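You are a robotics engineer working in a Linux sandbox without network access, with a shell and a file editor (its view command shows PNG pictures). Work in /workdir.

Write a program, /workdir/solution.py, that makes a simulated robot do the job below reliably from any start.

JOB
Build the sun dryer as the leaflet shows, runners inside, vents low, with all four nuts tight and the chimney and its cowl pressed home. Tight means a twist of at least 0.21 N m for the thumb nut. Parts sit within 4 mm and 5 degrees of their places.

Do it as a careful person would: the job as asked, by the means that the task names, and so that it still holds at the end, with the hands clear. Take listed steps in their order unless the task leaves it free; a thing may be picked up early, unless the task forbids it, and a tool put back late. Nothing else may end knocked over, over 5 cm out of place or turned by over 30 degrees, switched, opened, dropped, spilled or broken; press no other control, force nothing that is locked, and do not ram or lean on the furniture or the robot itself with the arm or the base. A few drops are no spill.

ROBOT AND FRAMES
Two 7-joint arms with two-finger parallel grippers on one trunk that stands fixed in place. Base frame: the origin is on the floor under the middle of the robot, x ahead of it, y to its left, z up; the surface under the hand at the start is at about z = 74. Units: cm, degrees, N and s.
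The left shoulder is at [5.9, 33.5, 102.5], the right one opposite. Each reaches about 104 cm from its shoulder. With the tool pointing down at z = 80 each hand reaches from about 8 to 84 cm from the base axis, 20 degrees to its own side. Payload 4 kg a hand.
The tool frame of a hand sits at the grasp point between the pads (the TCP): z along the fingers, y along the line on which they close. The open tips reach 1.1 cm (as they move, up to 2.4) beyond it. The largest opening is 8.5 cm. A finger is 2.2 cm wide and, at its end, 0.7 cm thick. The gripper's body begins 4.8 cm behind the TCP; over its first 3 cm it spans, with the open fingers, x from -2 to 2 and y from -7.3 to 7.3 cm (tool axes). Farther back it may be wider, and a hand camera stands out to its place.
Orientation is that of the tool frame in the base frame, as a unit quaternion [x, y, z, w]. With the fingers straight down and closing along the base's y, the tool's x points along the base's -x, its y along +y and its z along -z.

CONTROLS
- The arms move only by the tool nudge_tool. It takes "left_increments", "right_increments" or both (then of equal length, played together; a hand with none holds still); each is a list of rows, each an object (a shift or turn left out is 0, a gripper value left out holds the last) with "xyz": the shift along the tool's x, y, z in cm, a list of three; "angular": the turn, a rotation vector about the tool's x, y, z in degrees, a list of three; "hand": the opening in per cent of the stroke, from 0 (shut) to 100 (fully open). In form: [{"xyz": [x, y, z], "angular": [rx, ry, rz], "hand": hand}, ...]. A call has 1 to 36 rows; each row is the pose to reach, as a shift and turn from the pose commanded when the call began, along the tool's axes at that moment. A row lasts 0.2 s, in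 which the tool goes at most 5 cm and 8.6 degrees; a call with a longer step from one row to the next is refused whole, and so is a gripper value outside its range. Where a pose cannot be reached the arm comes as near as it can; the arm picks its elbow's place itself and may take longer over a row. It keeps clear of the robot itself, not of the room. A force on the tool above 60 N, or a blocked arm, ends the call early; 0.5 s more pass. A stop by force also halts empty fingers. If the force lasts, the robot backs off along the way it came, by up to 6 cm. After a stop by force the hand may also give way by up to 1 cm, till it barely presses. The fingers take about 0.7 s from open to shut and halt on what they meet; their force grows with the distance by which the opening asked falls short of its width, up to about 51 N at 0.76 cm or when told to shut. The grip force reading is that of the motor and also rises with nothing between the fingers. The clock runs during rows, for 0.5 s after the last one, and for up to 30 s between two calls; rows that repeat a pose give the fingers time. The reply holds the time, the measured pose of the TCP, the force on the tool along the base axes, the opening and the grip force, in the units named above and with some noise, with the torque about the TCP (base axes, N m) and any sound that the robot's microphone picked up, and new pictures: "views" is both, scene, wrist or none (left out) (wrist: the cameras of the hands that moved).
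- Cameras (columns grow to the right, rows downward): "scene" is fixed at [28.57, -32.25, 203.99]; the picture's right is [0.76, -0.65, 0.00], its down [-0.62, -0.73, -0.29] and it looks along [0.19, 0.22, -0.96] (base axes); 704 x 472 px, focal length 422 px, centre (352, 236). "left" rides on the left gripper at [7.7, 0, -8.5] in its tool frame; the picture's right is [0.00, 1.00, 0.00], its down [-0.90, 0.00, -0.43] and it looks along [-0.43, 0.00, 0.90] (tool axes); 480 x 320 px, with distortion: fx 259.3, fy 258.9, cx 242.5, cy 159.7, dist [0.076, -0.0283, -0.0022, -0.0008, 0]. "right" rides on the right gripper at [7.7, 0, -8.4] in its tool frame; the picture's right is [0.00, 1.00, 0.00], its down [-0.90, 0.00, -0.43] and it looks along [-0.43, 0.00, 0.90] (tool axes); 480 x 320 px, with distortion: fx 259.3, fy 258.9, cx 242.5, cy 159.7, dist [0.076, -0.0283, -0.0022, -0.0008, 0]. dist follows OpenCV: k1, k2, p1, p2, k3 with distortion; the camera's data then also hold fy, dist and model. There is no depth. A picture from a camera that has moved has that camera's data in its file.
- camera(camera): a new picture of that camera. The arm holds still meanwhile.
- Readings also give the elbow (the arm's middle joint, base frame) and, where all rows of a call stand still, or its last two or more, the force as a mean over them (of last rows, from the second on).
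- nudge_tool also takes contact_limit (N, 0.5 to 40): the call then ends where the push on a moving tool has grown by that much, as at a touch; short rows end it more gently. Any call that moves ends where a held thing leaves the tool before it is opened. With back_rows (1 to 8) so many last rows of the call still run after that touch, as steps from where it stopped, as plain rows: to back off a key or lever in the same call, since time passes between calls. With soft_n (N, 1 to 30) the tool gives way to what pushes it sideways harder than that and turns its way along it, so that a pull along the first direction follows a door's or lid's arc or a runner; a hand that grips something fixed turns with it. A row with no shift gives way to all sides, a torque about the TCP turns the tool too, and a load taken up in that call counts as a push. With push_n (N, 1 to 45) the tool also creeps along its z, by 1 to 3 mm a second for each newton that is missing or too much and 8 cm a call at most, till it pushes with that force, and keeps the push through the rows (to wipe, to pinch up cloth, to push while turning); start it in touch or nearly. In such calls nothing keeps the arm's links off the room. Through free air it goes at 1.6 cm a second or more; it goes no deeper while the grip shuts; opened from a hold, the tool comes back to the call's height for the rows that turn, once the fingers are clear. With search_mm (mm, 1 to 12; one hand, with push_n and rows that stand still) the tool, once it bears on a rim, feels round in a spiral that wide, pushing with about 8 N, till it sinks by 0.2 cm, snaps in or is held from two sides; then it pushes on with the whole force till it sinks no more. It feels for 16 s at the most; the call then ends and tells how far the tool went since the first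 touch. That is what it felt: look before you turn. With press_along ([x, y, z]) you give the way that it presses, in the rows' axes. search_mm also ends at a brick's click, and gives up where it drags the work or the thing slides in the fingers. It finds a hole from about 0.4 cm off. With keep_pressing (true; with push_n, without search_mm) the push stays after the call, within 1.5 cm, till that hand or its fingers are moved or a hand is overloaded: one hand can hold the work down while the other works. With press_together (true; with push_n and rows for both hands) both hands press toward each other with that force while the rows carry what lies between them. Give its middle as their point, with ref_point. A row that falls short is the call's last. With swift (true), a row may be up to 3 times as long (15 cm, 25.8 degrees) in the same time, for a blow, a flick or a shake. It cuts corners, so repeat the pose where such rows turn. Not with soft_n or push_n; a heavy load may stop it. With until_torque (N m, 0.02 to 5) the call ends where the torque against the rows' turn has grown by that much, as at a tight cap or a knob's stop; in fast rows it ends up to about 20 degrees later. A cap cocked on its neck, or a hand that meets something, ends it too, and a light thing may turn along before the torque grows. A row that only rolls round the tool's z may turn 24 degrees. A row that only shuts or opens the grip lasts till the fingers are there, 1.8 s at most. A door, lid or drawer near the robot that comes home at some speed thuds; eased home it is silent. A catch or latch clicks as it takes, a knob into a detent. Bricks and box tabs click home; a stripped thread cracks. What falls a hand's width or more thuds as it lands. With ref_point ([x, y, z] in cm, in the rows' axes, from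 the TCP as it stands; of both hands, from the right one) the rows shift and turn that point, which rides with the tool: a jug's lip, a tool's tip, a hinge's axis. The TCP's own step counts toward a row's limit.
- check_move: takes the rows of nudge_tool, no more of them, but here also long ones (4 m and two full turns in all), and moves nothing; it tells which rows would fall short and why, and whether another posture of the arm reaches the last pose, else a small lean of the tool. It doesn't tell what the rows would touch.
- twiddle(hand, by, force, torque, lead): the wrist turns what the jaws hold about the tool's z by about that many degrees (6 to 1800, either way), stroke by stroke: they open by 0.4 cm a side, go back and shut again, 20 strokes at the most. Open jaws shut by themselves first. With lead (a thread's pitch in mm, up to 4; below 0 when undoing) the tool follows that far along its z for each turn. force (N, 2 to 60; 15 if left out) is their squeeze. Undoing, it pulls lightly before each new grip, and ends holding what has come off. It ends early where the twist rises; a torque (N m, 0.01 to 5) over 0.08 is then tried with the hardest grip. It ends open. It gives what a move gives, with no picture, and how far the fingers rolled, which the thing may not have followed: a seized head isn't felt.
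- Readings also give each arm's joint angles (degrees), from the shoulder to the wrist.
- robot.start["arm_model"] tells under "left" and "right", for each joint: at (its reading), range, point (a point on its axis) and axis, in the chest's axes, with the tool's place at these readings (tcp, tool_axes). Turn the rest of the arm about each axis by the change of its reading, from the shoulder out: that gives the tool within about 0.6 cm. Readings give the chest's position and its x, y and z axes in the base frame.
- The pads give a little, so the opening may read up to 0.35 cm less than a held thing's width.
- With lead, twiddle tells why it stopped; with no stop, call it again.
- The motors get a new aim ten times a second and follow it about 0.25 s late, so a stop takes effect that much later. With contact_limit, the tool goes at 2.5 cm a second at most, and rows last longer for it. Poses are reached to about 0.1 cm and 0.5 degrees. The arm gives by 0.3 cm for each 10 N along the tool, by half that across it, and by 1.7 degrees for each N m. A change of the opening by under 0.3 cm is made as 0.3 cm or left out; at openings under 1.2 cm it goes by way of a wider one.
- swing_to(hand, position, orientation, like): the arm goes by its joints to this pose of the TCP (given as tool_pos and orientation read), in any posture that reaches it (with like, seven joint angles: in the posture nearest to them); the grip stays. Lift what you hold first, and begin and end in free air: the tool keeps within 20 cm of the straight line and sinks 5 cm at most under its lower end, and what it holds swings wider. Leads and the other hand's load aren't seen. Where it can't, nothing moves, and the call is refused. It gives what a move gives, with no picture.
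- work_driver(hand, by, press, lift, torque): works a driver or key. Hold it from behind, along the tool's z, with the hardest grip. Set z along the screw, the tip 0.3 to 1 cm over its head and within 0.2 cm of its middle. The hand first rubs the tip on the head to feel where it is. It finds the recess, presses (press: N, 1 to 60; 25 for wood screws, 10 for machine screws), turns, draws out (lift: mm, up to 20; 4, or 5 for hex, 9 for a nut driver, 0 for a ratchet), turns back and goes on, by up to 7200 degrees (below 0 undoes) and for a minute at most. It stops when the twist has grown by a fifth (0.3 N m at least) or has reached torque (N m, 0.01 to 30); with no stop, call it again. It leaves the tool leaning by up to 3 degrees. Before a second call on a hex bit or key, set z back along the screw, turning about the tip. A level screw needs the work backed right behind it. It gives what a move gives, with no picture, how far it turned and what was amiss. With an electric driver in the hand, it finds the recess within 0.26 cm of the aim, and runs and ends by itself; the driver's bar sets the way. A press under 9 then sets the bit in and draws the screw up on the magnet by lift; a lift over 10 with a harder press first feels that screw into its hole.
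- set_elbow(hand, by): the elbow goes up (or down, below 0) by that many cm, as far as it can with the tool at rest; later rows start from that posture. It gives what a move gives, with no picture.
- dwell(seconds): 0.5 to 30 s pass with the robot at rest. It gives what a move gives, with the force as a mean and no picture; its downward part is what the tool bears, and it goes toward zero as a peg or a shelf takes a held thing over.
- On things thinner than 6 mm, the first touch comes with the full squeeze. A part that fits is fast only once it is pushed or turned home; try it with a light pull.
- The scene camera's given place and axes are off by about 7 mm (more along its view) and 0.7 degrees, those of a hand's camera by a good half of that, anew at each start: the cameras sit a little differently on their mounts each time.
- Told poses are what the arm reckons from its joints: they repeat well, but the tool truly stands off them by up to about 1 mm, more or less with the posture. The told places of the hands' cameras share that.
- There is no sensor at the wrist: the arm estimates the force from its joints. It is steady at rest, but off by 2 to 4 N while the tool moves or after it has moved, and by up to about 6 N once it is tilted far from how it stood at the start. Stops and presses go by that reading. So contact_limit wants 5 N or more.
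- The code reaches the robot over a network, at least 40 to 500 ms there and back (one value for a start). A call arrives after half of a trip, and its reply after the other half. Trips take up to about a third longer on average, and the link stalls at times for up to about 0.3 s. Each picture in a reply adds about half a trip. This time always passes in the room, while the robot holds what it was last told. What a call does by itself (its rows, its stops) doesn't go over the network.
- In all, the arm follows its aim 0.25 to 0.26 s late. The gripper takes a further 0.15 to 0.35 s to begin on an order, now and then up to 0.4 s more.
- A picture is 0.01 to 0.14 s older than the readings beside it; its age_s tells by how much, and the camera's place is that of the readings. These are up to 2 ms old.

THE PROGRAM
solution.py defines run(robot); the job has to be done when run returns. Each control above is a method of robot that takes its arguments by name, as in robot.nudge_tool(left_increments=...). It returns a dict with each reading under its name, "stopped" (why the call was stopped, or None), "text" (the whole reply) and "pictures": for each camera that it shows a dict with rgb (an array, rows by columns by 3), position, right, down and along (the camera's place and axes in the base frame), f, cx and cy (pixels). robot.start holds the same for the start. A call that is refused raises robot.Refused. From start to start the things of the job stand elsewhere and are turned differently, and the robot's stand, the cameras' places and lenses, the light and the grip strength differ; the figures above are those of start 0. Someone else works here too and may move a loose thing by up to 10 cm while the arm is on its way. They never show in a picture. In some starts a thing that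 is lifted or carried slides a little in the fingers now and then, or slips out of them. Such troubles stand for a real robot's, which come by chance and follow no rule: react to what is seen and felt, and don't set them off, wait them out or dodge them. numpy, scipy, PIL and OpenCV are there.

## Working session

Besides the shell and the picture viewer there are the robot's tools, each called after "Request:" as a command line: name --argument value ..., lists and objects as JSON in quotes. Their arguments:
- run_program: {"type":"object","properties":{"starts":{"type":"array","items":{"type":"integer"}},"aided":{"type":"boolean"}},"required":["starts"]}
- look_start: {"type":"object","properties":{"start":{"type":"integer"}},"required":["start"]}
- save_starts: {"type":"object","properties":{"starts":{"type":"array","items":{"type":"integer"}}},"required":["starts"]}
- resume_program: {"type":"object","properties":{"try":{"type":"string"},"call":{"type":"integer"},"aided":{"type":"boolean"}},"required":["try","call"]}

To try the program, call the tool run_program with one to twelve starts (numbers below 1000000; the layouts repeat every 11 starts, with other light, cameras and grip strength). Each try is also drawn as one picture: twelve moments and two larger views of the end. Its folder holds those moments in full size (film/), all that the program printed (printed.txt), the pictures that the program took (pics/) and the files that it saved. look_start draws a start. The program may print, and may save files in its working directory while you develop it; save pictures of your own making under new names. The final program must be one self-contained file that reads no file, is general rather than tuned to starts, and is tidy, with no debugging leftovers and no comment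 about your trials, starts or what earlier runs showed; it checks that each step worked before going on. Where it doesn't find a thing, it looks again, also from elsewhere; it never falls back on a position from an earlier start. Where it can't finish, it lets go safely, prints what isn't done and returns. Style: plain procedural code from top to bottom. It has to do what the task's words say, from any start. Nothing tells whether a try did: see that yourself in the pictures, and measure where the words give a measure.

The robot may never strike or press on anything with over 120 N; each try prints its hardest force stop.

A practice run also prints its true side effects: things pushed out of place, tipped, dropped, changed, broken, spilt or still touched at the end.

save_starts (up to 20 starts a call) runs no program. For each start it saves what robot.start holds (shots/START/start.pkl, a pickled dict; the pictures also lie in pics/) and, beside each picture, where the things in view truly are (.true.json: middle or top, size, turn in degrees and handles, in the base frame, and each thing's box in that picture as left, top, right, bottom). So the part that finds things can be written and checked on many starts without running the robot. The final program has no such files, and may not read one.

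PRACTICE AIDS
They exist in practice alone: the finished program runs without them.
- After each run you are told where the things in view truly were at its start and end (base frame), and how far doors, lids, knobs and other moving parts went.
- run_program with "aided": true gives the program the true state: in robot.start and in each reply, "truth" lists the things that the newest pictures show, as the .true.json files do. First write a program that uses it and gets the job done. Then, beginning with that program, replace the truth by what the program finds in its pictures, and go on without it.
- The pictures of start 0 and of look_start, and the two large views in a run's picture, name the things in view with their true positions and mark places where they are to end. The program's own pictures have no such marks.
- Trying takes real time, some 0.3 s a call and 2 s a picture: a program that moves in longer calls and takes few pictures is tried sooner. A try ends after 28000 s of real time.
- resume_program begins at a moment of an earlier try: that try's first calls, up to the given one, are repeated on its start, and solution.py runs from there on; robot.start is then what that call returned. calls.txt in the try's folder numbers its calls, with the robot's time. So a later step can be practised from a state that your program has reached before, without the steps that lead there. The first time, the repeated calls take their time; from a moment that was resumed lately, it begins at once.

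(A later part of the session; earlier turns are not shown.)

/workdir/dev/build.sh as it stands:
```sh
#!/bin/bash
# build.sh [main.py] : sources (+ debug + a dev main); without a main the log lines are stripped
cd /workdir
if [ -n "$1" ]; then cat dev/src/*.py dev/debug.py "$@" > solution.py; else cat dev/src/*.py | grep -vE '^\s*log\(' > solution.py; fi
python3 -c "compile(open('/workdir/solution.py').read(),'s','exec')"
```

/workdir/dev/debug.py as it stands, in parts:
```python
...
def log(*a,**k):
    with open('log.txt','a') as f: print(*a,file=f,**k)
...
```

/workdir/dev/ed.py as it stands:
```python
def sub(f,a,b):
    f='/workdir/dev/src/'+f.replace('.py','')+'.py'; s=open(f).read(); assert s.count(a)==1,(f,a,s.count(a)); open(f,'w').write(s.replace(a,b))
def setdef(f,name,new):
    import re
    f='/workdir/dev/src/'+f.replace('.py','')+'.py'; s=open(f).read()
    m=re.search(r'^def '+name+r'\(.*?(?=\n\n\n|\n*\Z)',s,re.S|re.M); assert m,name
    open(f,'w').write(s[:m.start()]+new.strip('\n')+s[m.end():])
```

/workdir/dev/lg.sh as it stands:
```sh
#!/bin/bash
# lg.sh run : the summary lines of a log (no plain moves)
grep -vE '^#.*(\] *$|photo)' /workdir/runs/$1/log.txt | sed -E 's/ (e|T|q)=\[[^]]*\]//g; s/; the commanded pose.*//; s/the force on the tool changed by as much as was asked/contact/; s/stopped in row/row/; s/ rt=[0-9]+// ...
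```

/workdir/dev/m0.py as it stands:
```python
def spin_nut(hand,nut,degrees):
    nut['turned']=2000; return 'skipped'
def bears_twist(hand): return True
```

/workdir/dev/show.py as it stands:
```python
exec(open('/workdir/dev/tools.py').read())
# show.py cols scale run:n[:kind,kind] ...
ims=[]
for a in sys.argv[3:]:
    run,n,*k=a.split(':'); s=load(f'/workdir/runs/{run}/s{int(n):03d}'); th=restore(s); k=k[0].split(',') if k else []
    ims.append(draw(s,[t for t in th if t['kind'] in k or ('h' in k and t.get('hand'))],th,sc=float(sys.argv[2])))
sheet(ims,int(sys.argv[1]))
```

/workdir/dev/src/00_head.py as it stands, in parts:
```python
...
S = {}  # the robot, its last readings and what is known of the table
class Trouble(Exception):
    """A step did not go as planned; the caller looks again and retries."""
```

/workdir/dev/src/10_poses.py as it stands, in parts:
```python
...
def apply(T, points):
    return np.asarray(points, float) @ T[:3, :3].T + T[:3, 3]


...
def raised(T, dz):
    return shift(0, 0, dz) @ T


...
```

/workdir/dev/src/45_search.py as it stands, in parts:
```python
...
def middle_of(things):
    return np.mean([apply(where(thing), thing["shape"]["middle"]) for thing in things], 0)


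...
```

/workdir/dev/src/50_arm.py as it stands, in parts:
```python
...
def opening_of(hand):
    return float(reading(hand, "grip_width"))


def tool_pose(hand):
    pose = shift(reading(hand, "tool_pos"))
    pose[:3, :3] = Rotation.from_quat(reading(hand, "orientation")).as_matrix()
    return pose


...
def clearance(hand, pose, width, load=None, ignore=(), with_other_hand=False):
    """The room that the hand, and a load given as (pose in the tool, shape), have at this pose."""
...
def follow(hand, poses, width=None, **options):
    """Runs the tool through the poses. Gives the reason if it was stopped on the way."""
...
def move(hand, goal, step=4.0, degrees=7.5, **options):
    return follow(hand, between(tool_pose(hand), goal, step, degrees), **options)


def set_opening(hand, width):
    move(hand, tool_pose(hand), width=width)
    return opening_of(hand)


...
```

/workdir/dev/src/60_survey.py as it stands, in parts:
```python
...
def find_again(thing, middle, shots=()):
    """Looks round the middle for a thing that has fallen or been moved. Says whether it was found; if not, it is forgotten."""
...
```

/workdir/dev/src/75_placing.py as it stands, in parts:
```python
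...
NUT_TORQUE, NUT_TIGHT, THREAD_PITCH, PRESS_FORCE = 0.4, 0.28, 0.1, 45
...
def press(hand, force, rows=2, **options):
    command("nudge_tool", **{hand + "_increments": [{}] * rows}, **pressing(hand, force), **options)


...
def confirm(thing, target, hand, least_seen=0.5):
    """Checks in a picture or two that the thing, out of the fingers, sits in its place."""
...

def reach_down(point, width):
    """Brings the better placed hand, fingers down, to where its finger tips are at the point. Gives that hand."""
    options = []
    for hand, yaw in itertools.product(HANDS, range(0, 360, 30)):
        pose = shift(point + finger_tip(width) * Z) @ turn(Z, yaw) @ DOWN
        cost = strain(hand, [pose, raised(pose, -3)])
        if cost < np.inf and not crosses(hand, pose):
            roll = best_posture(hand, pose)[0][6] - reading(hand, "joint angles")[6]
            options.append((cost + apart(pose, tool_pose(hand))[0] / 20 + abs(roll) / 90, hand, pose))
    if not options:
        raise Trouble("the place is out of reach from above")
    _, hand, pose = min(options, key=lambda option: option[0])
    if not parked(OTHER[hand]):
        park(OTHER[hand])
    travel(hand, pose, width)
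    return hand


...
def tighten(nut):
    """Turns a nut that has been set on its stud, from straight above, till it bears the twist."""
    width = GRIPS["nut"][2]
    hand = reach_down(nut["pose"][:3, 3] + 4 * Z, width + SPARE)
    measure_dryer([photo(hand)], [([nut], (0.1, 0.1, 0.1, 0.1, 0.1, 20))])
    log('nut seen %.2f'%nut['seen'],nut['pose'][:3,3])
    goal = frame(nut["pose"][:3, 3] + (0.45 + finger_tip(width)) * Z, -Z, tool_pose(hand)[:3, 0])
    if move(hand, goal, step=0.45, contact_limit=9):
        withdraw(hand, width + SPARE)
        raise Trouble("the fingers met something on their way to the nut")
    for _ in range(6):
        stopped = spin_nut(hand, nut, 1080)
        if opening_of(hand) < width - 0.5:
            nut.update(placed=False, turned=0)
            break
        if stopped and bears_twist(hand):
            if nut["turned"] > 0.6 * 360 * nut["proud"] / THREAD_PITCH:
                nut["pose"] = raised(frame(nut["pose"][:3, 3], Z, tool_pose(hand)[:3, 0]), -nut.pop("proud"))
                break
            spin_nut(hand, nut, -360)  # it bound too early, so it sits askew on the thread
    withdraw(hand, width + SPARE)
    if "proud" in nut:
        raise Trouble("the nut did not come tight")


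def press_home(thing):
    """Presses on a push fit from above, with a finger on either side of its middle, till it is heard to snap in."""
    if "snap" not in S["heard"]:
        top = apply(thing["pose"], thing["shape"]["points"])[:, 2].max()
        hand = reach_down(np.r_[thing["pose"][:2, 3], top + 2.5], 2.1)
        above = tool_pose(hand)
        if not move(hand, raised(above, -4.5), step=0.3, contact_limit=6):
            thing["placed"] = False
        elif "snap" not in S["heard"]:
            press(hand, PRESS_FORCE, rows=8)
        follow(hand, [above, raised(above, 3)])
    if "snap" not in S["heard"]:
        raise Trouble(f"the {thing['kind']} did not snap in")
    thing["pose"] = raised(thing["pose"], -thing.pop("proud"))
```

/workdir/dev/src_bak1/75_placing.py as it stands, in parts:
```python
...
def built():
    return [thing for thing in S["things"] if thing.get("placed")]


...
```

View /workdir/runs/035_start82/film.png

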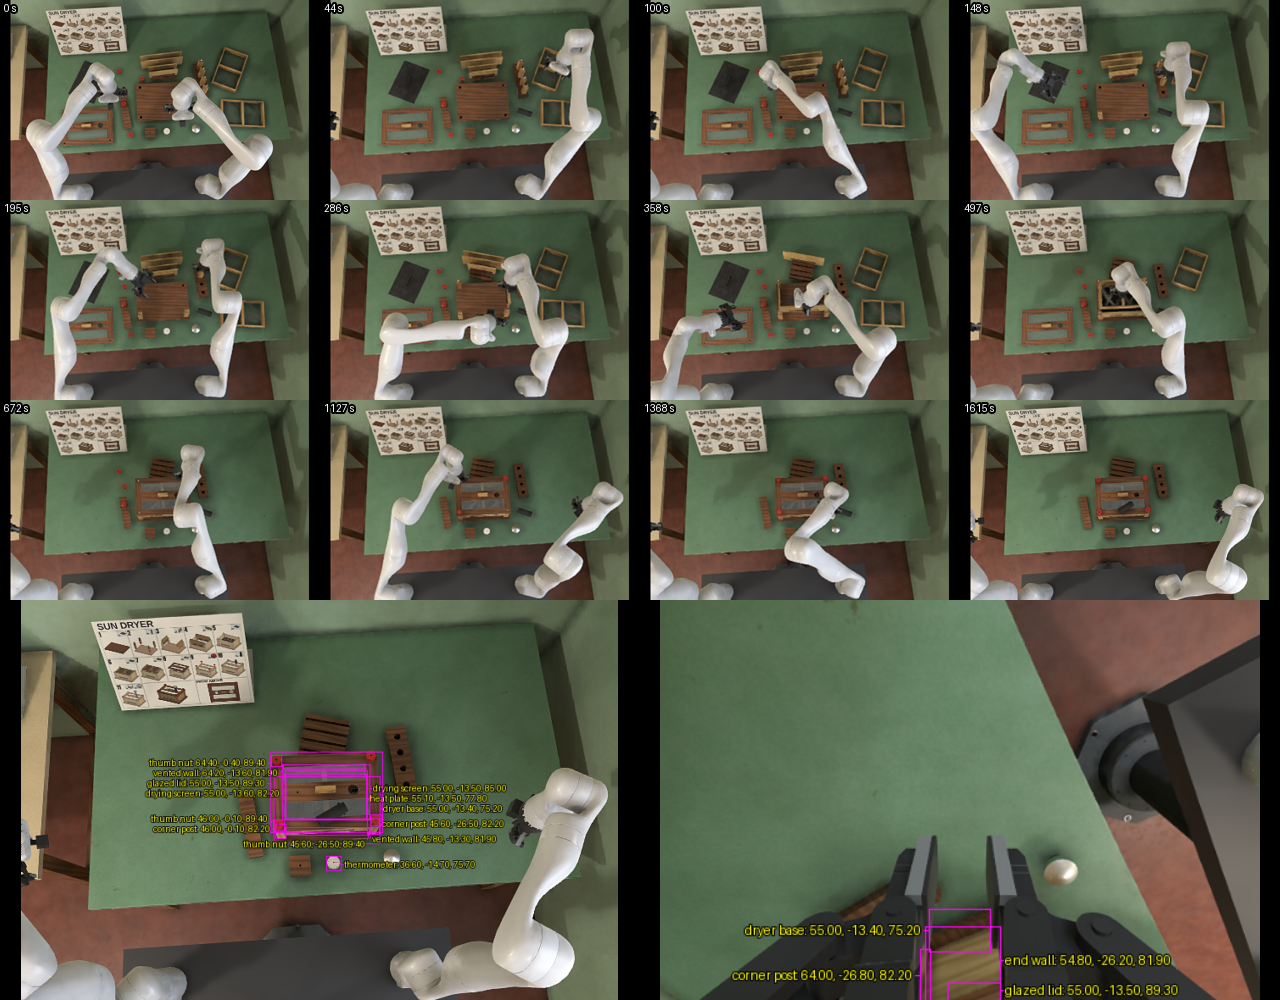

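```bash
cd /workdir && python3 - <<'E'
import cv2,numpy as np
ims=[]
for n in ('434_right','440_right','443_left','449_right'):
    im=cv2.imread(f'runs/035_start82/pics/{n}.png'); im=cv2.resize(im,None,fx=1.4,fy=1.4,interpolation=cv2.INTER_CUBIC)[::-1,::-1].copy(); cv2.putText(im,n,(5,20),0,0.7,(0,255,255),2); ims.append(im)
cv2.imwrite('view/a.png',np.vstack([np.hstack(ims[:2]),np.hstack(ims[2:])]))
E
cat runs/035_start82/pics/449_right.json | head -c 600; sed -n '/^def find_again/,/^def [a-z_]*(/p' dev/src/*.py; sed -n '/^def travel/,/^def [a-z_]*(/p' dev/src/50_arm.py
```

```text
{"position": [54.63, -32.82, 88.03], "right": [-1.0, 0.0069, 0.0036], "down": [0.0003, -0.4233, 0.906], "along": [0.0077, 0.9059, 0.4233], "f": 259.3, "cx": 242.5, "cy": 159.7, "fy": 258.9, "dist": [0.076, -0.0283, -0.0022, -0.0008, 0], "model": "radial", "age_s": 0.026}def find_again(thing, middle, shots=()):
    """Looks round the middle for a thing that has fallen or been moved. Says whether it was found; if not, it is forgotten."""
    places = [middle] + [middle + 10 * way for way in EIGHT_WAYS if inside_table(middle + 10 * way) > 0]
    markers = [make_thing("nut", shift(*place[:2], floor_under(place, S["things"]))) for place in places]
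    shots, before, closer, found = list(shots), thing["pose"], False, False
    for _ in range(5):
        unseen = [marker for marker in markers if sum(insight(shot, marker) > 0 for shot in shots) < 2]
        subjects = [thing] if closer else unseen or markers
        shots += filter(None, [look_at(subjects, middle_of(subjects), distances=(30, 40), dips=(50, 65, 85), taken=shots)])
        if len(shots) > 1:
            if found := found_at_ease(shots, thing, around(middle, 18)):
                break
            found = locate_stray(shots, thing, around(middle, 20))
            if found and closer and thing["seen"] > 0.65:
                break
            closer = found
    log('FOUND AGAIN' if found else 'LOST',thing['kind'],len(shots),'%.2f'%thing.get('seen',0),thing['pose'][:3,3],'tip %.0f'%tipped(thing),'stray' in thing)
    if apart(before, thing["pose"])[0] > 1:
        thing["failed"] = []
    if not found:
        S["things"] = without(S["things"], [thing])
    elif not among(thing, S["things"]):
        S["things"].append(thing)
    return found


def search_table(kind):
def travel(hand, goal, width=None, make_way=True):
    """Takes the tool to the goal, round everything that is known; the other arm makes way if it has to."""
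    if twisted(hand) and not held(hand):
        park(hand)
    if width and width < opening_of(hand) - 0.5 and clearance(hand, goal, opening_of(hand)) < 2:
        set_opening(hand, width)
    widest = max(opening_of(hand), width or 0)
    plan = plan_way(hand, goal, widest)
    if (plan is None or plan[2] < 4) and make_way and not parked(OTHER[hand]):
        park(OTHER[hand])
        plan = plan_way(hand, goal, widest)
    if plan is None or plan[2] < 0:
        raise Trouble(f"no free way for the {hand} hand")
    (up, across, down), posture, _ = plan
    stopped = follow(hand, up + across + down, width)
    if not stopped and not arrived(hand, goal):
        stopped = swing(hand, across[-1], posture) or follow(hand, down)
    if stopped or not arrived(hand, goal):
        raise Trouble(f"the {hand} hand did not get there ({stopped})")


def arrived(hand, goal):
```

View /workdir/view/a.png

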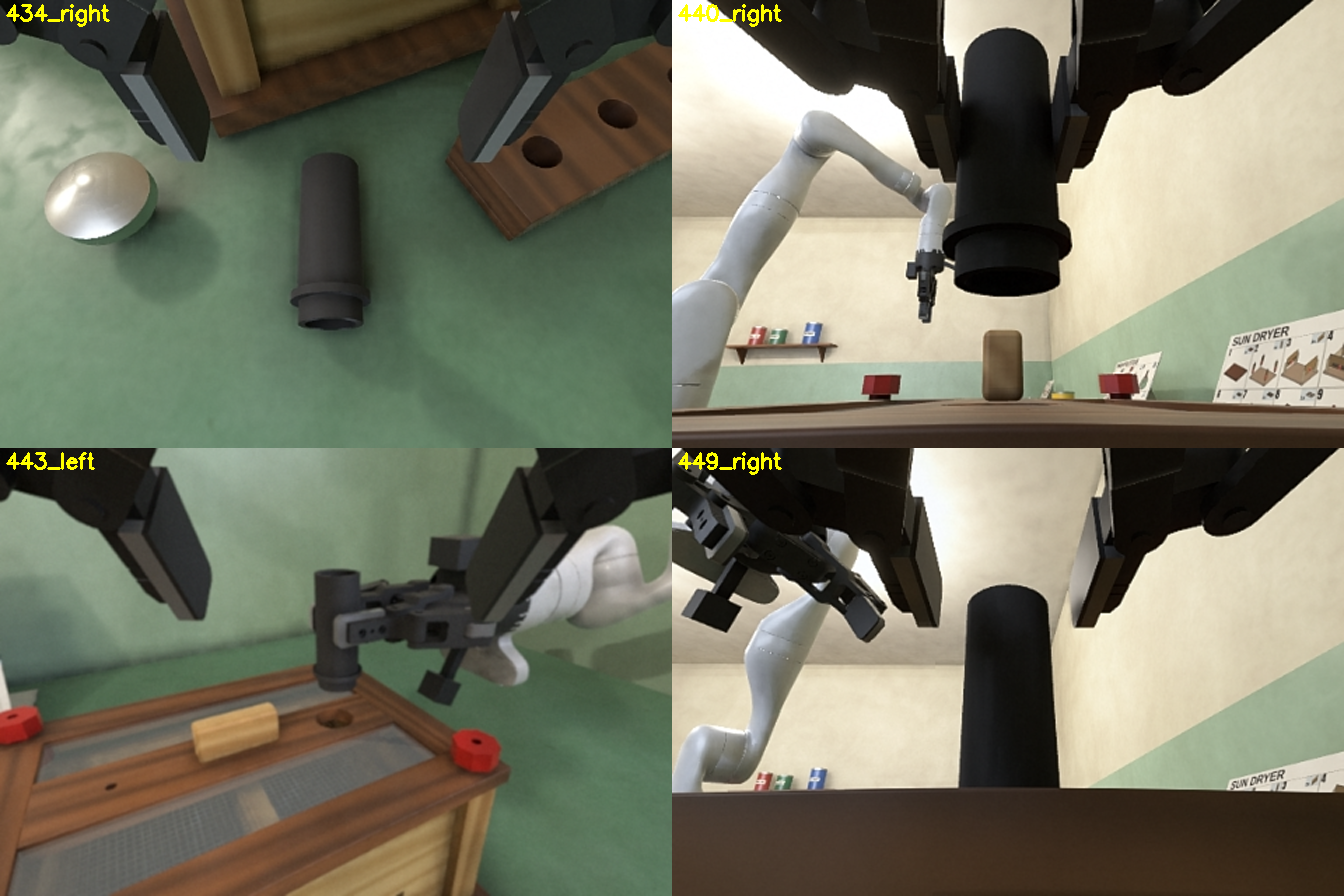

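```bash
cd /workdir && cat > dev/ends.py <<'E'
import cv2,numpy as np,sys,glob
ims=[]
for r in sys.argv[1:]:
    im=cv2.imread(sorted(glob.glob(f'/workdir/runs/{r}/film/*.png'))[-1]); hsv=cv2.cvtColor(im,cv2.COLOR_BGR2HSV)
    red=((hsv[...,0]<5)|(hsv[...,0]>175))&(hsv[...,1]>175)&(hsv[...,2]>120); red[:130]=0; red[400:]=0; red[:,:200]=0; red[:,520:]=0
    y,x=np.nonzero(red); c=((x.min()+x.max())/2,(y.min()+y.max())/2) if len(x) else (350,280)
    im=cv2.resize(cv2.getRectSubPix(im,(170,140),c),None,fx=2.2,fy=2.2,interpolation=cv2.INTER_CUBIC); cv2.putText(im,r,(5,20),0,0.7,(0,255,255),2); ims.append(im)
while len(ims)%4: ims.append(ims[0]*0)
cv2.imwrite('/workdir/view/a.png',np.vstack([np.hstack(ims[i:i+4]) for i in range(0,len(ims),4)]))
E
python3 dev/ends.py 035_start{72..82}; grep -n "set_opening(" dev/src/*.py; grep -n "travel(" dev/src/*.py | cut -c1-170; sed -n '/^def park(/,/^def [a-z_]*(/p' dev/src/50_arm.py
```

```text
dev/src/50_arm.py:184:def set_opening(hand, width):
dev/src/50_arm.py:259:        set_opening(hand, width)
dev/src/70_handling.py:30:    gripped = set_opening(hand, 0)
dev/src/70_handling.py:32:        set_opening(hand, grasp.opening)
dev/src/70_handling.py:170:    set_opening(giver, width + SPARE)
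dev/src/70_handling.py:178:    set_opening(hand, width)
dev/src/75_placing.py:148:    set_opening(hand, 0)
dev/src/77_sliding.py:49:            set_opening(hand, 0)
dev/src/50_arm.py:254:def travel(hand, goal, width=None, make_way=True):
dev/src/60_survey.py:47:            travel(hand, pose, FULL_OPENING, make_way=False)
dev/src/60_survey.py:62:            travel(hand, viewpoint(hand, np.r_[point, S["table"]], distance, yaw * MIRROR[hand][1, 1], dip), FULL_OPENING)
dev/src/70_handling.py:14:    travel(hand, hover, next(roomy, grasp.opening))
dev/src/70_handling.py:149:    travel(giver, meeting(thing, giver, hold, thing["width"], grasp)[1] @ hold)
dev/src/70_handling.py:154:    travel(taker, where(thing) @ grasp.pose @ shift(0, 0, -STANDOFF), FULL_OPENING, make_way=False)
dev/src/75_placing.py:141:    travel(hand, pose, width)
dev/src/77_sliding.py:50:            travel(hand, raised(pose, 3))
dev/src/80_steps.py:63:    travel(hand, raised(way[1] @ inv(thing["pose"]), entry - proud + HOVER))
dev/src/80_steps.py:134:    travel(hand, way[1])
def park(hand):
    """Puts the hand high up on its own side, turned no more than it need be."""
    roll = reading(hand, "joint angles")[6]
    choices = [shift(parking_place(hand)) @ turn(Z, yaw) @ DOWN for yaw in range(0, 360, 20)]
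    choices = [(pose, *best_posture(hand, pose)) for pose in choices]
    goal = min(choices, key=lambda c: np.inf if c[1] is None else c[2] + abs(c[1][6] - roll) / 90)[0]
    plan = plan_way(hand, goal, opening_of(hand))
    if plan is None:
        move(hand, raised(tool_pose(hand), 8), contact_limit=12)
        plan = plan_way(hand, goal, opening_of(hand))
    stuck = plan is None or follow(hand, sum(plan[0], []))
    if stuck or ((twisted(hand) or not arrived(hand, goal)) and swing(hand, goal, plan[1])):
        raise Trouble(f"the {hand} hand cannot get out of the way")


def photo(hand):
```

View /workdir/view/a.png

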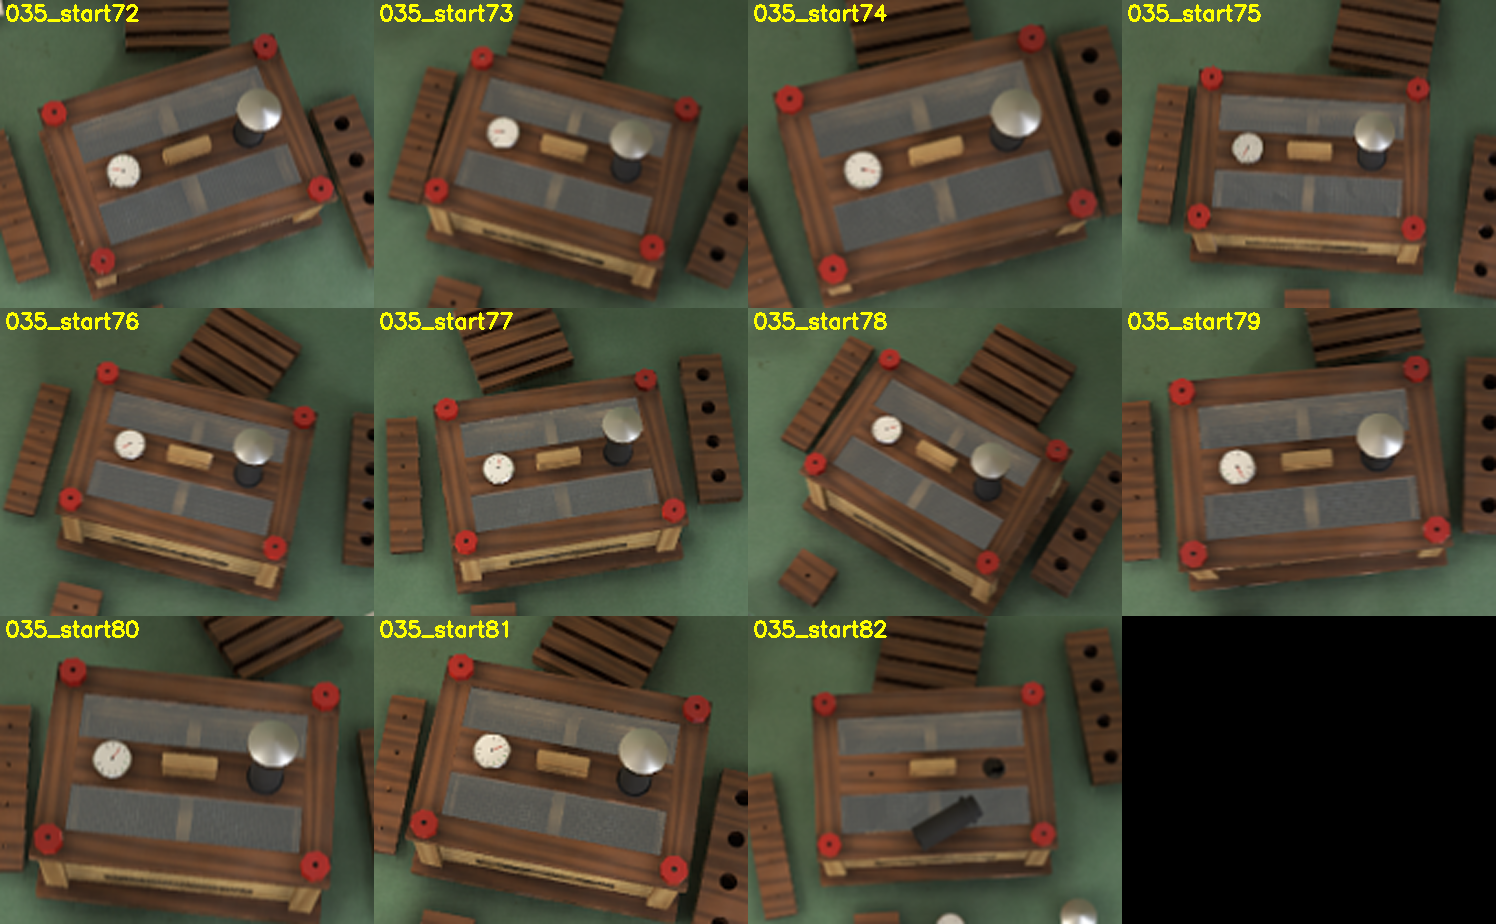

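```bash
cd /workdir && cat > dev/e1.py <<'E'
exec(open('/workdir/dev/ed.py').read())
sub('50_arm','''def travel(hand, goal''','''def free_fingers(hand, width):
    """Raises the empty hand till its fingers can close to this width without pinching anything."""
    for _ in range(4):
        if clearance(hand, tool_pose(hand), width) >= min(0.8, clearance(hand, tool_pose(hand), opening_of(hand))):
            break
        log('FREE FINGERS',hand,width,clearance(hand, tool_pose(hand), width))
        move(hand, raised(tool_pose(hand), 3), step=1.5)


def travel(hand, goal''')
sub('50_arm','''    if width and width < opening_of(hand) - 0.5 and clearance(hand, goal, opening_of(hand)) < 2:
        set_opening(hand, width)
''','''    if width is not None and width < opening_of(hand) - 0.5:
        free_fingers(hand, width)
        if clearance(hand, goal, opening_of(hand)) < 2:
            set_opening(hand, width)
''')
sub('77_sliding','''            set_opening(hand, 0)
            travel(hand, raised(pose, 3))
''','''            travel(hand, raised(pose, 3), 0)
''')
sub('75_placing','''def reach_down(''','''def check_again(thing, hand):
    """Looks whether a part that was put in is still there; if not, it counts as loose and is looked for."""
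    place, thing["placed"] = thing["pose"], False
    if not confirm(thing, place, hand, 0.65):
        thing["pose"] = place
        find_again(thing, middle_of([thing]))


def reach_down(''')
sub('75_placing','''        if opening_of(hand) < width - 0.5:
            nut.update(placed=False, turned=0)
            break
''','''        if opening_of(hand) < width - 0.5:
            nut["turned"] = 0
            break
''')
sub('75_placing','''    if "proud" in nut:
        raise Trouble("the nut did not come tight")''','''    if "proud" in nut:
        if nut["turned"] < 360:
            check_again(nut, hand)
        raise Trouble("the nut did not come tight")''')
setdef('75_placing','press_home','''def press_home(thing):
    """Presses on a push fit from above, with a finger on either side of its middle, till it is heard to snap in."""
    if "snap" not in S["heard"]:
        top = apply(thing["pose"], thing["shape"]["points"])[:, 2].max()
        hand = reach_down(np.r_[thing["pose"][:2, 3], top + 2.5], 2.1)
        above = tool_pose(hand)
        if move(hand, raised(above, -4.5), step=0.3, contact_limit=6) and "snap" not in S["heard"]:
            press(hand, PRESS_FORCE, rows=8)
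        follow(hand, [above, raised(above, 3)])
        if "snap" not in S["heard"]:
            check_again(thing, hand)
            raise Trouble(f"the {thing['kind']} did not snap in")
    thing["pose"] = raised(thing["pose"], -thing.pop("proud"))''')
E
python3 dev/e1.py; sed -n '/^def tighten/,/^def press_home/p' dev/src/75_placing.py; sed -n '/^def found_at_ease/,/^def [a-z_]*(/p' dev/src/*.py; grep -n "def built" -A3 dev/src/*.py
cat > dev/m5.py <<'E'
_ff=free_fingers; _SKIP=[1]
def free_fingers(hand,width):
    if _SKIP and clearance(hand,tool_pose(hand),width)<min(0.8,clearance(hand,tool_pose(hand),opening_of(hand))) and any(t['kind']=='chimney' for t in built()):
        _SKIP.pop(); log('GUARD OFF ONCE'); return
    _ff(hand,width)
E
dev/build.sh dev/m0.py dev/m5.py
```

```text
def tighten(nut):
    """Turns a nut that has been set on its stud, from straight above, till it bears the twist."""
    width = GRIPS["nut"][2]
    hand = reach_down(nut["pose"][:3, 3] + 4 * Z, width + SPARE)
    measure_dryer([photo(hand)], [([nut], (0.1, 0.1, 0.1, 0.1, 0.1, 20))])
    log('nut seen %.2f'%nut['seen'],nut['pose'][:3,3])
    goal = frame(nut["pose"][:3, 3] + (0.45 + finger_tip(width)) * Z, -Z, tool_pose(hand)[:3, 0])
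    if move(hand, goal, step=0.45, contact_limit=9):
        withdraw(hand, width + SPARE)
        raise Trouble("the fingers met something on their way to the nut")
    for _ in range(6):
        stopped = spin_nut(hand, nut, 1080)
        if opening_of(hand) < width - 0.5:
            nut["turned"] = 0
            break
        if stopped and bears_twist(hand):
            if nut["turned"] > 0.6 * 360 * nut["proud"] / THREAD_PITCH:
                nut["pose"] = raised(frame(nut["pose"][:3, 3], Z, tool_pose(hand)[:3, 0]), -nut.pop("proud"))
                break
            spin_nut(hand, nut, -360)  # it bound too early, so it sits askew on the thread
    withdraw(hand, width + SPARE)
    if "proud" in nut:
        if nut["turned"] < 360:
            check_again(nut, hand)
        raise Trouble("the nut did not come tight")


def press_home(thing):
def found_at_ease(shots, thing, area):
    """Whether the shots show the thing as it lay, or slid elsewhere in the area, with its rack if it stands in one."""
    rack, before = thing.get("rack"), thing["pose"]
    if measure(shots, thing) > 0.75:
        return True
    thing["pose"] = before
    row = [other for other in S["things"] if rack and other.get("rack") is rack] or [thing]
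    poses = [other["pose"] for other in row]
    if locate(shots, row, area) and measure(shots, thing) > 0.75:
        if rack:
            moved = thing["pose"] @ inv(before) @ rack["pose"]
            rack["pose"] = frame(np.r_[moved[:2, 3], S["table"]], Z, moved[:3, 0])
        return True
    for other, pose in zip(row, poses):
        other["pose"] = pose
    return False


def find_again(thing, middle, shots=()):
dev/src/60_survey.py:143:def built():
dev/src/60_survey.py-144-    return [thing for thing in S["things"] if thing.get("placed")]
dev/src/60_survey.py-145-
dev/src/60_survey.py-146-
```

Request:
run_program --starts '[82,71]' --aided true

```text
start 82: the program ran to its end; ended at 960 s after 444 calls; force stops 0; side effects: none; picture: runs/036_start82/film.png
truly, at the start (base frame, cm): dryer base middle [55.0, -13.4, 75.2], turned -91.0 degrees; corner post middle [58.8, -38.3, 82.4], turned -86.0 degrees; corner post middle [64.0, -37.9, 82.4], turned -86.0 degrees; corner post middle [69.2, -37.5, 82.4], turned -86.0 degrees; corner post middle [74.4, -37.1, 82.4], turned -86.0 degrees; end wall middle [70.5, -15.0, 80.3], turned 94.0 degrees; vented wall middle [77.9, -14.5, 80.3], turned -86.0 degrees; end wall middle [73.9, -14.8, 80.3], turned 94.0 degrees; vented wall middle [81.3, -14.3, 80.3], turned -86.0 degrees; heat plate middle [70.9, 30.9, 75.4], turned 155.0 degrees; drying screen middle [44.5, -60.2, 75.4], turned 83.0 degrees; drying screen middle [72.8, -56.5, 75.4], turned 154.0 degrees; glazed lid middle [43.0, 31.7, 75.9], turned -90.0 degrees; thermometer middle [36.6, -14.7, 75.7], turned 96.0 degrees; thumb nut middle [54.5, 9.7, 76.0], turned -165.0 degrees; thumb nut middle [76.2, 12.3, 74.8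], turned 175.0 degrees
truly, at the end (base frame, cm): dryer base middle [55.0, -13.4, 75.2], turned -91.0 degrees; corner post middle [46.0, -0.1, 82.2], turned -90.0 degrees; corner post middle [45.6, -26.5, 82.2], turned -1.0 degrees; end wall middle [54.8, -26.2, 81.9], turned -1.0 degrees; vented wall middle [45.8, -13.3, 81.9], turned -91.0 degrees; vented wall middle [64.2, -13.6, 81.9], turned -91.0 degrees; heat plate middle [55.0, -13.5, 77.8], turned 89.0 degrees; drying screen middle [55.0, -13.3, 85.0], turned 89.0 degrees; drying screen middle [55.0, -13.4, 82.2], turned -90.0 degrees; glazed lid middle [54.9, -13.5, 89.3], turned -91.0 degrees; thermometer middle [55.0, -5.8, 88.3], turned 141.0 degrees; thumb nut middle [64.0, -26.8, 90.0], turned 157.0 degrees; thumb nut middle [64.4, -0.3, 90.0], turned -23.0 degrees; thumb nut middle [46.0, -0.1, 90.0], turned -69.0 degrees; thumb nut middle [45.6, -26.5, 90.0], turned 112.0 degrees; chimney middle [54.8, -21.3, 91.9], turned -92.0 degrees
the nut does not sit right
the nut was not where it had been
The sun dryer is built.

start 71: the program ran to its end; ended at 874 s after 419 calls; force stops 0; side effects: none; picture: runs/036_start71/film.png
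truly, at the start (base frame, cm): dryer base middle [55.0, -13.4, 75.2], turned -91.0 degrees; corner post middle [58.8, -38.3, 82.4], turned -86.0 degrees; corner post middle [64.0, -37.9, 82.4], turned -86.0 degrees; corner post middle [69.2, -37.5, 82.4], turned -86.0 degrees; corner post middle [74.4, -37.1, 82.4], turned -86.0 degrees; end wall middle [70.5, -15.0, 80.3], turned 94.0 degrees; vented wall middle [77.9, -14.5, 80.3], turned -86.0 degrees; end wall middle [73.9, -14.8, 80.3], turned 94.0 degrees; vented wall middle [81.3, -14.3, 80.3], turned -86.0 degrees; heat plate middle [70.9, 30.9, 75.4], turned 155.0 degrees; drying screen middle [44.5, -60.2, 75.4], turned 83.0 degrees; drying screen middle [72.8, -56.5, 75.4], turned 154.0 degrees; glazed lid middle [43.0, 31.7, 75.9], turned -90.0 degrees; thermometer middle [36.6, -14.7, 75.7], turned 96.0 degrees; thumb nut middle [54.5, 9.7, 76.0], turned -165.0 degrees; thumb nut middle [76.2, 12.3, 74.8], turned 175.0 degrees
truly, at the end (base frame, cm): dryer base middle [55.0, -13.4, 75.2], turned -91.0 degrees; corner post middle [46.0, -0.1, 82.2], turned -91.0 degrees; corner post middle [45.6, -26.5, 82.2], turned 0.0 degrees; end wall middle [54.9, -26.2, 81.9], turned -1.0 degrees; vented wall middle [45.8, -13.2, 81.9], turned -91.0 degrees; vented wall middle [64.2, -13.6, 81.9], turned -91.0 degrees; heat plate middle [55.1, -13.5, 77.8], turned 90.0 degrees; drying screen middle [55.0, -13.4, 82.2], turned 89.0 degrees; drying screen middle [55.1, -13.4, 85.0], turned -91.0 degrees; glazed lid middle [55.1, -13.4, 89.3], turned -91.0 degrees; thermometer middle [55.2, -5.6, 88.3], turned 97.0 degrees; thumb nut middle [45.6, -26.5, 90.0], turned 157.0 degrees; thumb nut middle [64.4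, -0.3, 90.0], turned 157.0 degrees; thumb nut middle [46.0, -0.1, 90.0], turned -112.0 degrees; thumb nut middle [64.0, -26.8, 90.0], turned 112.0 degrees; chimney middle [55.0, -21.2, 91.9], turned -90.0 degrees
the post has to be taken in another way
the end wall did not go in
the fingers closed to 0.0 cm on the lid
the lid was not where it had been
The sun dryer is built.
```

```bash
cd /workdir; for r in 036_start82 036_start71; do echo == $r; grep -E 'FREE FINGERS|GUARD' runs/$r/log.txt; sed -n '/PLAN chimney/,/STEP DONE chimney/p' runs/$r/log.txt | sed -E 's/ (e|T|q)=\[[^]]*\]//g; s/ rt=[0-9]+//; s/\{[^}]*\}//' | cut -c1-150 | grep -vE 'photo' | (head -1; tail -12); done; dev/lg.sh 036_start82 | grep -B7 -A9 'does not sit right'
```

```text
== 036_start82
GUARD OFF ONCE
PLAN chimney transfer right 6.6 slant 2 (3.2, 4.7, 0.75, 0.0)
== 036_start71
GUARD OFF ONCE
PLAN chimney transfer right 6.5 slant 2 (3.2, 4.7, 0.75, 0.0)
PLAN nut transfer left 1.6 slant 15 (2.7, 4.2, 0.75, 0.8)
pre-grasp nut 0.85 42.0 [-0.01 0.1 -0. -0. -0. 0.17]
in hand 1 0.72 25.0 [-0.35 -0.06 0.7 0.01 -6.8 0. ] host 0.69 all 0.83 [-0.02 0.01 0.02 0.01 0. 0.11]
lowered False [ 0.02 -0.03 -0.11 0.1 0.03 -0.01]
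#329 t=653.2 let_go/withdraw/set_opening l nudge n=1 p=[64.01, 0.0, 92.99] F=[0.0, 1.5, 2.9] w=4.2 heard: thud
placed 0.29 nut 34.0 [ 0.09 -0.07 -0.02 0.05 0.06 0. ]
placed 0.18 nut 73.0 [-0.02 0.07 -0.04 -0.04 -0.03 -0.12]
TROUBLE the nut does not sit right
PLAN nut transfer right 0.2 slant 0 (2.7, 4.2, 0.75, 0.0)
pre-grasp nut 0.13 42.0 [-0.09 0.13 0. -0. -0.03 8.73]
second look 0.10 84.0 [-0.11 0.14 0. -0.02 -0.04 5.96]
stray nut 3 1.5 ['0.69/74/180', '0.77/68/0', '0.70/49/90', '0.69/48/143', '0.71/48/143'] [83.44 -3.8 75.64] 62
stray nut 4 2.4 ['0.64/96/180', '0.65/71/0', '0.61/63/144', '0.65/55/36', '0.65/52/38'] [83.6 -3.65 75.71] 62
stray nut 5 2.6 ['0.72/150/180', '0.77/121/0', '0.68/86/22', '0.63/76/146', '0.69/71/28'] [83.55 -3.69 75.77] 62
FOUND AGAIN nut 5 0.72 [83.55 -3.69 75.77] tip 180 True
TROUBLE the nut was not where it had been
PLAN nut pick_to_hand_over left 3.6 slant 30 (2.7, 4.2, 0.75, 1.2000000000000002)
```

```bash
cd /workdir && for r in 036_start82 036_start71; do echo == $r; grep -A9 'GUARD OFF' runs/$r/log.txt | sed -E 's/ (e|T|q)=\[[^]]*\]//g; s/ rt=[0-9]+//; s/\{[^}]*\}//' | cut -c1-150; done; grep -B9 '^#329 ' runs/036_start82/log.txt | sed -E 's/ (e|T|q)=\[[^]]*\]//g; s/ rt=[0-9]+//; s/\{[^}]*\}//' | cut -c1-150
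```

```text
== 036_start82
GUARD OFF ONCE
#398 t=860.8 press_home/reach_down/travel r nudge n=36  p=[54.75, -21.16, 103.02] F=[0.4, -0.8, -0.2] w=2.16 
#399 t=861.8 press_home/reach_down/travel r nudge n=2  p=[54.69, -21.1, 101.08] F=[0.2, 1.3, 0.1] w=2.16 
#400 t=864.5 build/advance/press_home r nudge n=15  p=[54.76, -21.07, 98.69] F=[0.2, 0.8, 1.5] w=2.16 stopped in row 11 (right hand): the force on the
#401 t=867.2 advance/press_home/press r nudge n=8  p=[54.89, -20.95, 98.44] F=[-5.7, -1.4, 43.0] w=2.31  heard: snap
#402 t=868.2 build/advance/press_home r nudge n=2  p=[54.68, -21.25, 101.37] F=[1.0, 1.2, -1.0] w=1.89 stopped in row 2 (right hand): the held thing l
STEP DONE chimney
CHECKPOINT 9 call 402
PLAN thermometer transfer left 0.7 slant 0 (4.0, 5.5, 0.75, 0.0)
#403 t=872.5 look_before_grasp/travel/park r nudge n=10  p=[38.01, -57.98, 106.91] F=[0.1, 1.8, -1.0] w=2.16 
== 036_start71
GUARD OFF ONCE
#377 t=787.5 press_home/reach_down/travel r nudge n=27  p=[54.87, -21.11, 101.11] F=[-1.0, -1.0, 0.3] w=2.17 
#378 t=790.3 build/advance/press_home r nudge n=15  p=[55.02, -21.05, 98.68] F=[-1.0, 0.7, 0.7] w=2.17 stopped in row 11 (right hand): the force on th
#379 t=793.1 advance/press_home/press r nudge n=8  p=[55.14, -21.06, 98.5] F=[-6.5, -3.4, 45.2] w=2.01  heard: snap
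#380 t=794.2 build/advance/press_home r nudge n=2  p=[54.72, -21.07, 101.24] F=[-0.2, 0.2, 0.3] w=2.17 stopped in row 2 (right hand): the held thing l
STEP DONE chimney
CHECKPOINT 9 call 380
PLAN thermometer transfer right 0.8 slant 0 (4.0, 5.5, 0.75, 0.0)
#381 t=800.5 pick_up/look_before_grasp/travel r nudge n=23  p=[36.65, -14.67, 85.4] F=[-0.7, -0.3, 0.7] w=5.55 
#382 photo right s098
#322 t=643.4 pick_up/grip/set_opening l nudge n=1  p=[75.76, 12.6, 77.29] F=[1.6, 0.6, 3.3] w=2.69 
#323 t=644.8 fetch/pick_up/lift l nudge n=4  p=[75.75, 12.6, 80.82] F=[2.1, -0.8, 0.5] w=2.69 
#324 t=647.5 advance/install/travel l nudge n=9  p=[63.96, 0.14, 95.86] F=[1.3, 1.1, 2.7] w=2.69 
#325 photo left s084
in hand 1 0.72 25.0 [-0.35 -0.06  0.7   0.01 -6.8   0.  ] host 0.69 all 0.83 [-0.02  0.01  0.02  0.01  0.    0.11]
#326 t=649.3 advance/install/lower l nudge n=4  p=[64.04, 0.03, 94.2] F=[1.2, 0.9, 1.5] w=2.69 
#327 t=651.1 advance/install/lower l nudge n=6  p=[63.99, 0.04, 93.17] F=[-0.7, 0.4, 3.2] w=2.69 
#328 t=652.0 advance/install/lower l nudge n=1  p=[64.01, 0.0, 92.99] F=[0.1, 1.4, 2.8] w=2.69 
lowered False [ 0.02 -0.03 -0.11  0.1   0.03 -0.01]
#329 t=653.2 let_go/withdraw/set_opening l nudge n=1  p=[64.01, 0.0, 92.99] F=[0.0, 1.5, 2.9] w=4.2  heard: thud
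```

```bash
cd /workdir && for r in runs/02[4-9]_* runs/03[01]_* runs/036_*; do grep -E '^(in hand 1 |placed .* nut|searched|lowered)' $r/log.txt | sed -E 's/ host.*//; s/  +/ /g; s/\[ /[/' | tr '\n' ' ' | sed 's/in hand 1/\n/g' | tail -n +2 | awk -v r=$(basename $r) '{gsub(/[\[\]]/," "); d=sqrt($3*$3+$4*$4+$5*$5); n++; if(d>0.25||$1<0.7) print r, substr($0,1,175)}'; done | cut -c1-200; grep -h -c '^in hand 1 ' runs/02[4-9]_*/log.txt runs/03[016]_*/log.txt | paste -sd+ | bc 2>/dev/null || true; python3 dev/show.py 2 1.6 036_start82:84:h,post 036_start82:85:h,post
```

```text
024_start34  0.60 21.0  -0.05 0. 0.24 -0.01 -0.2 0.   lowered False  -0.06 0.02 0.27 0.15 0.07 -0.12  searched  -0.11 -0.06 -0.12 -0.01 -0.42 -0.47  placed 0.91 nut 42.0  -0.07 -0.12 0.02
024_start34  0.56 21.0  0. 0.01 0.14 -0.01 0.52 0.   lowered False  0.06 -0. 0.01 0.17 -0.17 0.17  placed 0.91 nut 42.0  0.01 -0.07 0.01 0.06 -0.02 0.02  lowered stopped in row 6 (right h
024_start38  0.50 24.0  0.03 -0. 0.11 0. 0.47 -0.   lowered False  0.02 0.07 0.14 -0.01 0.15 -0.22  placed 0.91 nut 42.0  -0.06 0.04 0.16 0.11 -0. -0.3   
025_start48  0.85 23.0  -0.16 -0.01 0.27 0.02 -0.28 0.   lowered False  0.07 0.05 0.29 0.21 -0.33 0.14  searched  -0.16 0.12 -0.13 0.21 0.13 -0.26  placed 0.89 nut 42.0  -0.06 0.04 0.02 -
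027_start50  0.86 24.0  -0.28 -0.01 -0.07 0.01 -0.55 -0.   lowered stopped in row 5 (right hand): the force on the tool changed by as much as was asked; the commanded pose now lies on the
027_start53  0.61 24.0  -0.02 -0.01 -0.01 0.02 1.14 0.   lowered False  0.04 -0.04 0.06 0.15 -0.08 -0.07  placed 0.91 nut 42.0  0.05 -0.08 0.06 -0.04 0.03 0.03  
027_start55  0.67 23.0  -0.02 0.01 0.11 -0.02 0.61 0.   lowered False  -0.03 0.02 0.02 -0.01 -0.07 0.25  placed 0.91 nut 42.0  -0.04 0.01 -0.03 0.04 0.03 0.17  
027_start55  0.59 23.0  0.01 0.01 0.04 -0.02 -0.15 0.   lowered False  0.01 -0. 0.07 0.1 0.04 -0.06  placed 0.91 nut 42.0  0.07 -0.02 -0.01 0.05 0.21 -0.27  
028_start51  0.56 32.0  0.2 -0. -0.7 0. 13.99 0.   
028_start51  0.53 32.0  -0.02 0.01 0.02 -0. -0.42 0.01  lowered True  -0. 0.1 1.24 0.4 0.12 -0.18  searched  0.33 0.01 1.28 0.59 -0.36 -0.38  
028_start51  0.55 40.0  -0.3 -0. -0.67 -0. 28.79 -0.   
029_start63  0.84 21.0  -0.15 -0. 0.28 0. -0.83 -0.   lowered False  -0.02 -0.02 -0.05 0.11 0.09 -0.08  placed 0.80 nut 42.0  -0.05 -0.01 -0.01 0.07 0.03 -0.   lowered False  -0. 0.04 -0.
029_start64  0.87 26.0  -0.24 0.05 0.22 -0. -0.32 0.   lowered False  0.05 0.02 -0.03 -0.05 0.1 -0.3   placed 0.91 nut 42.0  0.12 0.08 -0.01 -0.18 0.29 -0.52  
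029_start67  0.85 22.0  -0.09 -0.04 0.23 0.01 -0.9 -0.   lowered False  0.11 -0.03 0.26 -0.11 -0.53 -0.07  searched  -0.07 -0.07 -0.09 0.24 -0.3 -0.32  placed 0.91 nut 42.0  0.01 0.08 -0.
029_start67  0.85 22.0  -0.13 -0.04 0.23 -0. -0.25 0.01  lowered False  0.03 -0.03 -0. 0.34 0.15 0.2   placed 0.89 nut 42.0  0.05 -0.06 0.03 0.11 0.04 0.17  
029_start69  0.86 24.0  -0.12 0.01 0.26 0. -0.82 -0.01  lowered False  0. -0.04 0.03 -0.08 0.06 -0.14  placed 0.91 nut 42.0  0.07 -0.03 0.07 -0.06 0.16 0.   
029_start70  0.85 23.0  -0.14 -0. 0.21 -0. 0.05 0.   lowered False  -0.03 0.01 -0.11 -0.36 -0. -0.19  placed 0.91 nut 42.0  0.01 -0.01 -0.08 -0.15 -0.01 -0.37  
031_start64  0.87 26.0  -0.18 0.05 0.31 -0. -0.46 0.   lowered False  0.03 0.01 0.01 -0.1 0.09 -0.27  placed 0.91 nut 42.0  0. 0.03 0.01 -0.03 0.25 -0.41  
036_start71  0.88 30.0  -0.13 -0.09 0.22 0.01 -0.38 -0.01  lowered False  0.02 -0.02 -0.08 -0.22 -0.04 0.39  placed 0.91 nut 42.0  0.05 -0.02 0.01 -0.03 0.01 0.49  
036_start82  0.85 22.0  -0.18 -0.04 0.29 0.01 -1.32 0.   lowered False  0.02 0.04 -0.03 -0.09 0.05 -0.21  placed 0.89 nut 42.0  -0.01 -0.04 -0.01 0.01 0.09 -0.21  
036_start82  0.72 25.0  -0.35 -0.06 0.7 0.01 -6.8 0.   lowered False  0.02 -0.03 -0.11 0.1 0.03 -0.01  placed 0.29 nut 34.0  0.09 -0.07 -0.02 0.05 0.06 0.   placed 0.18 nut 73.0  -0.02 0.
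```

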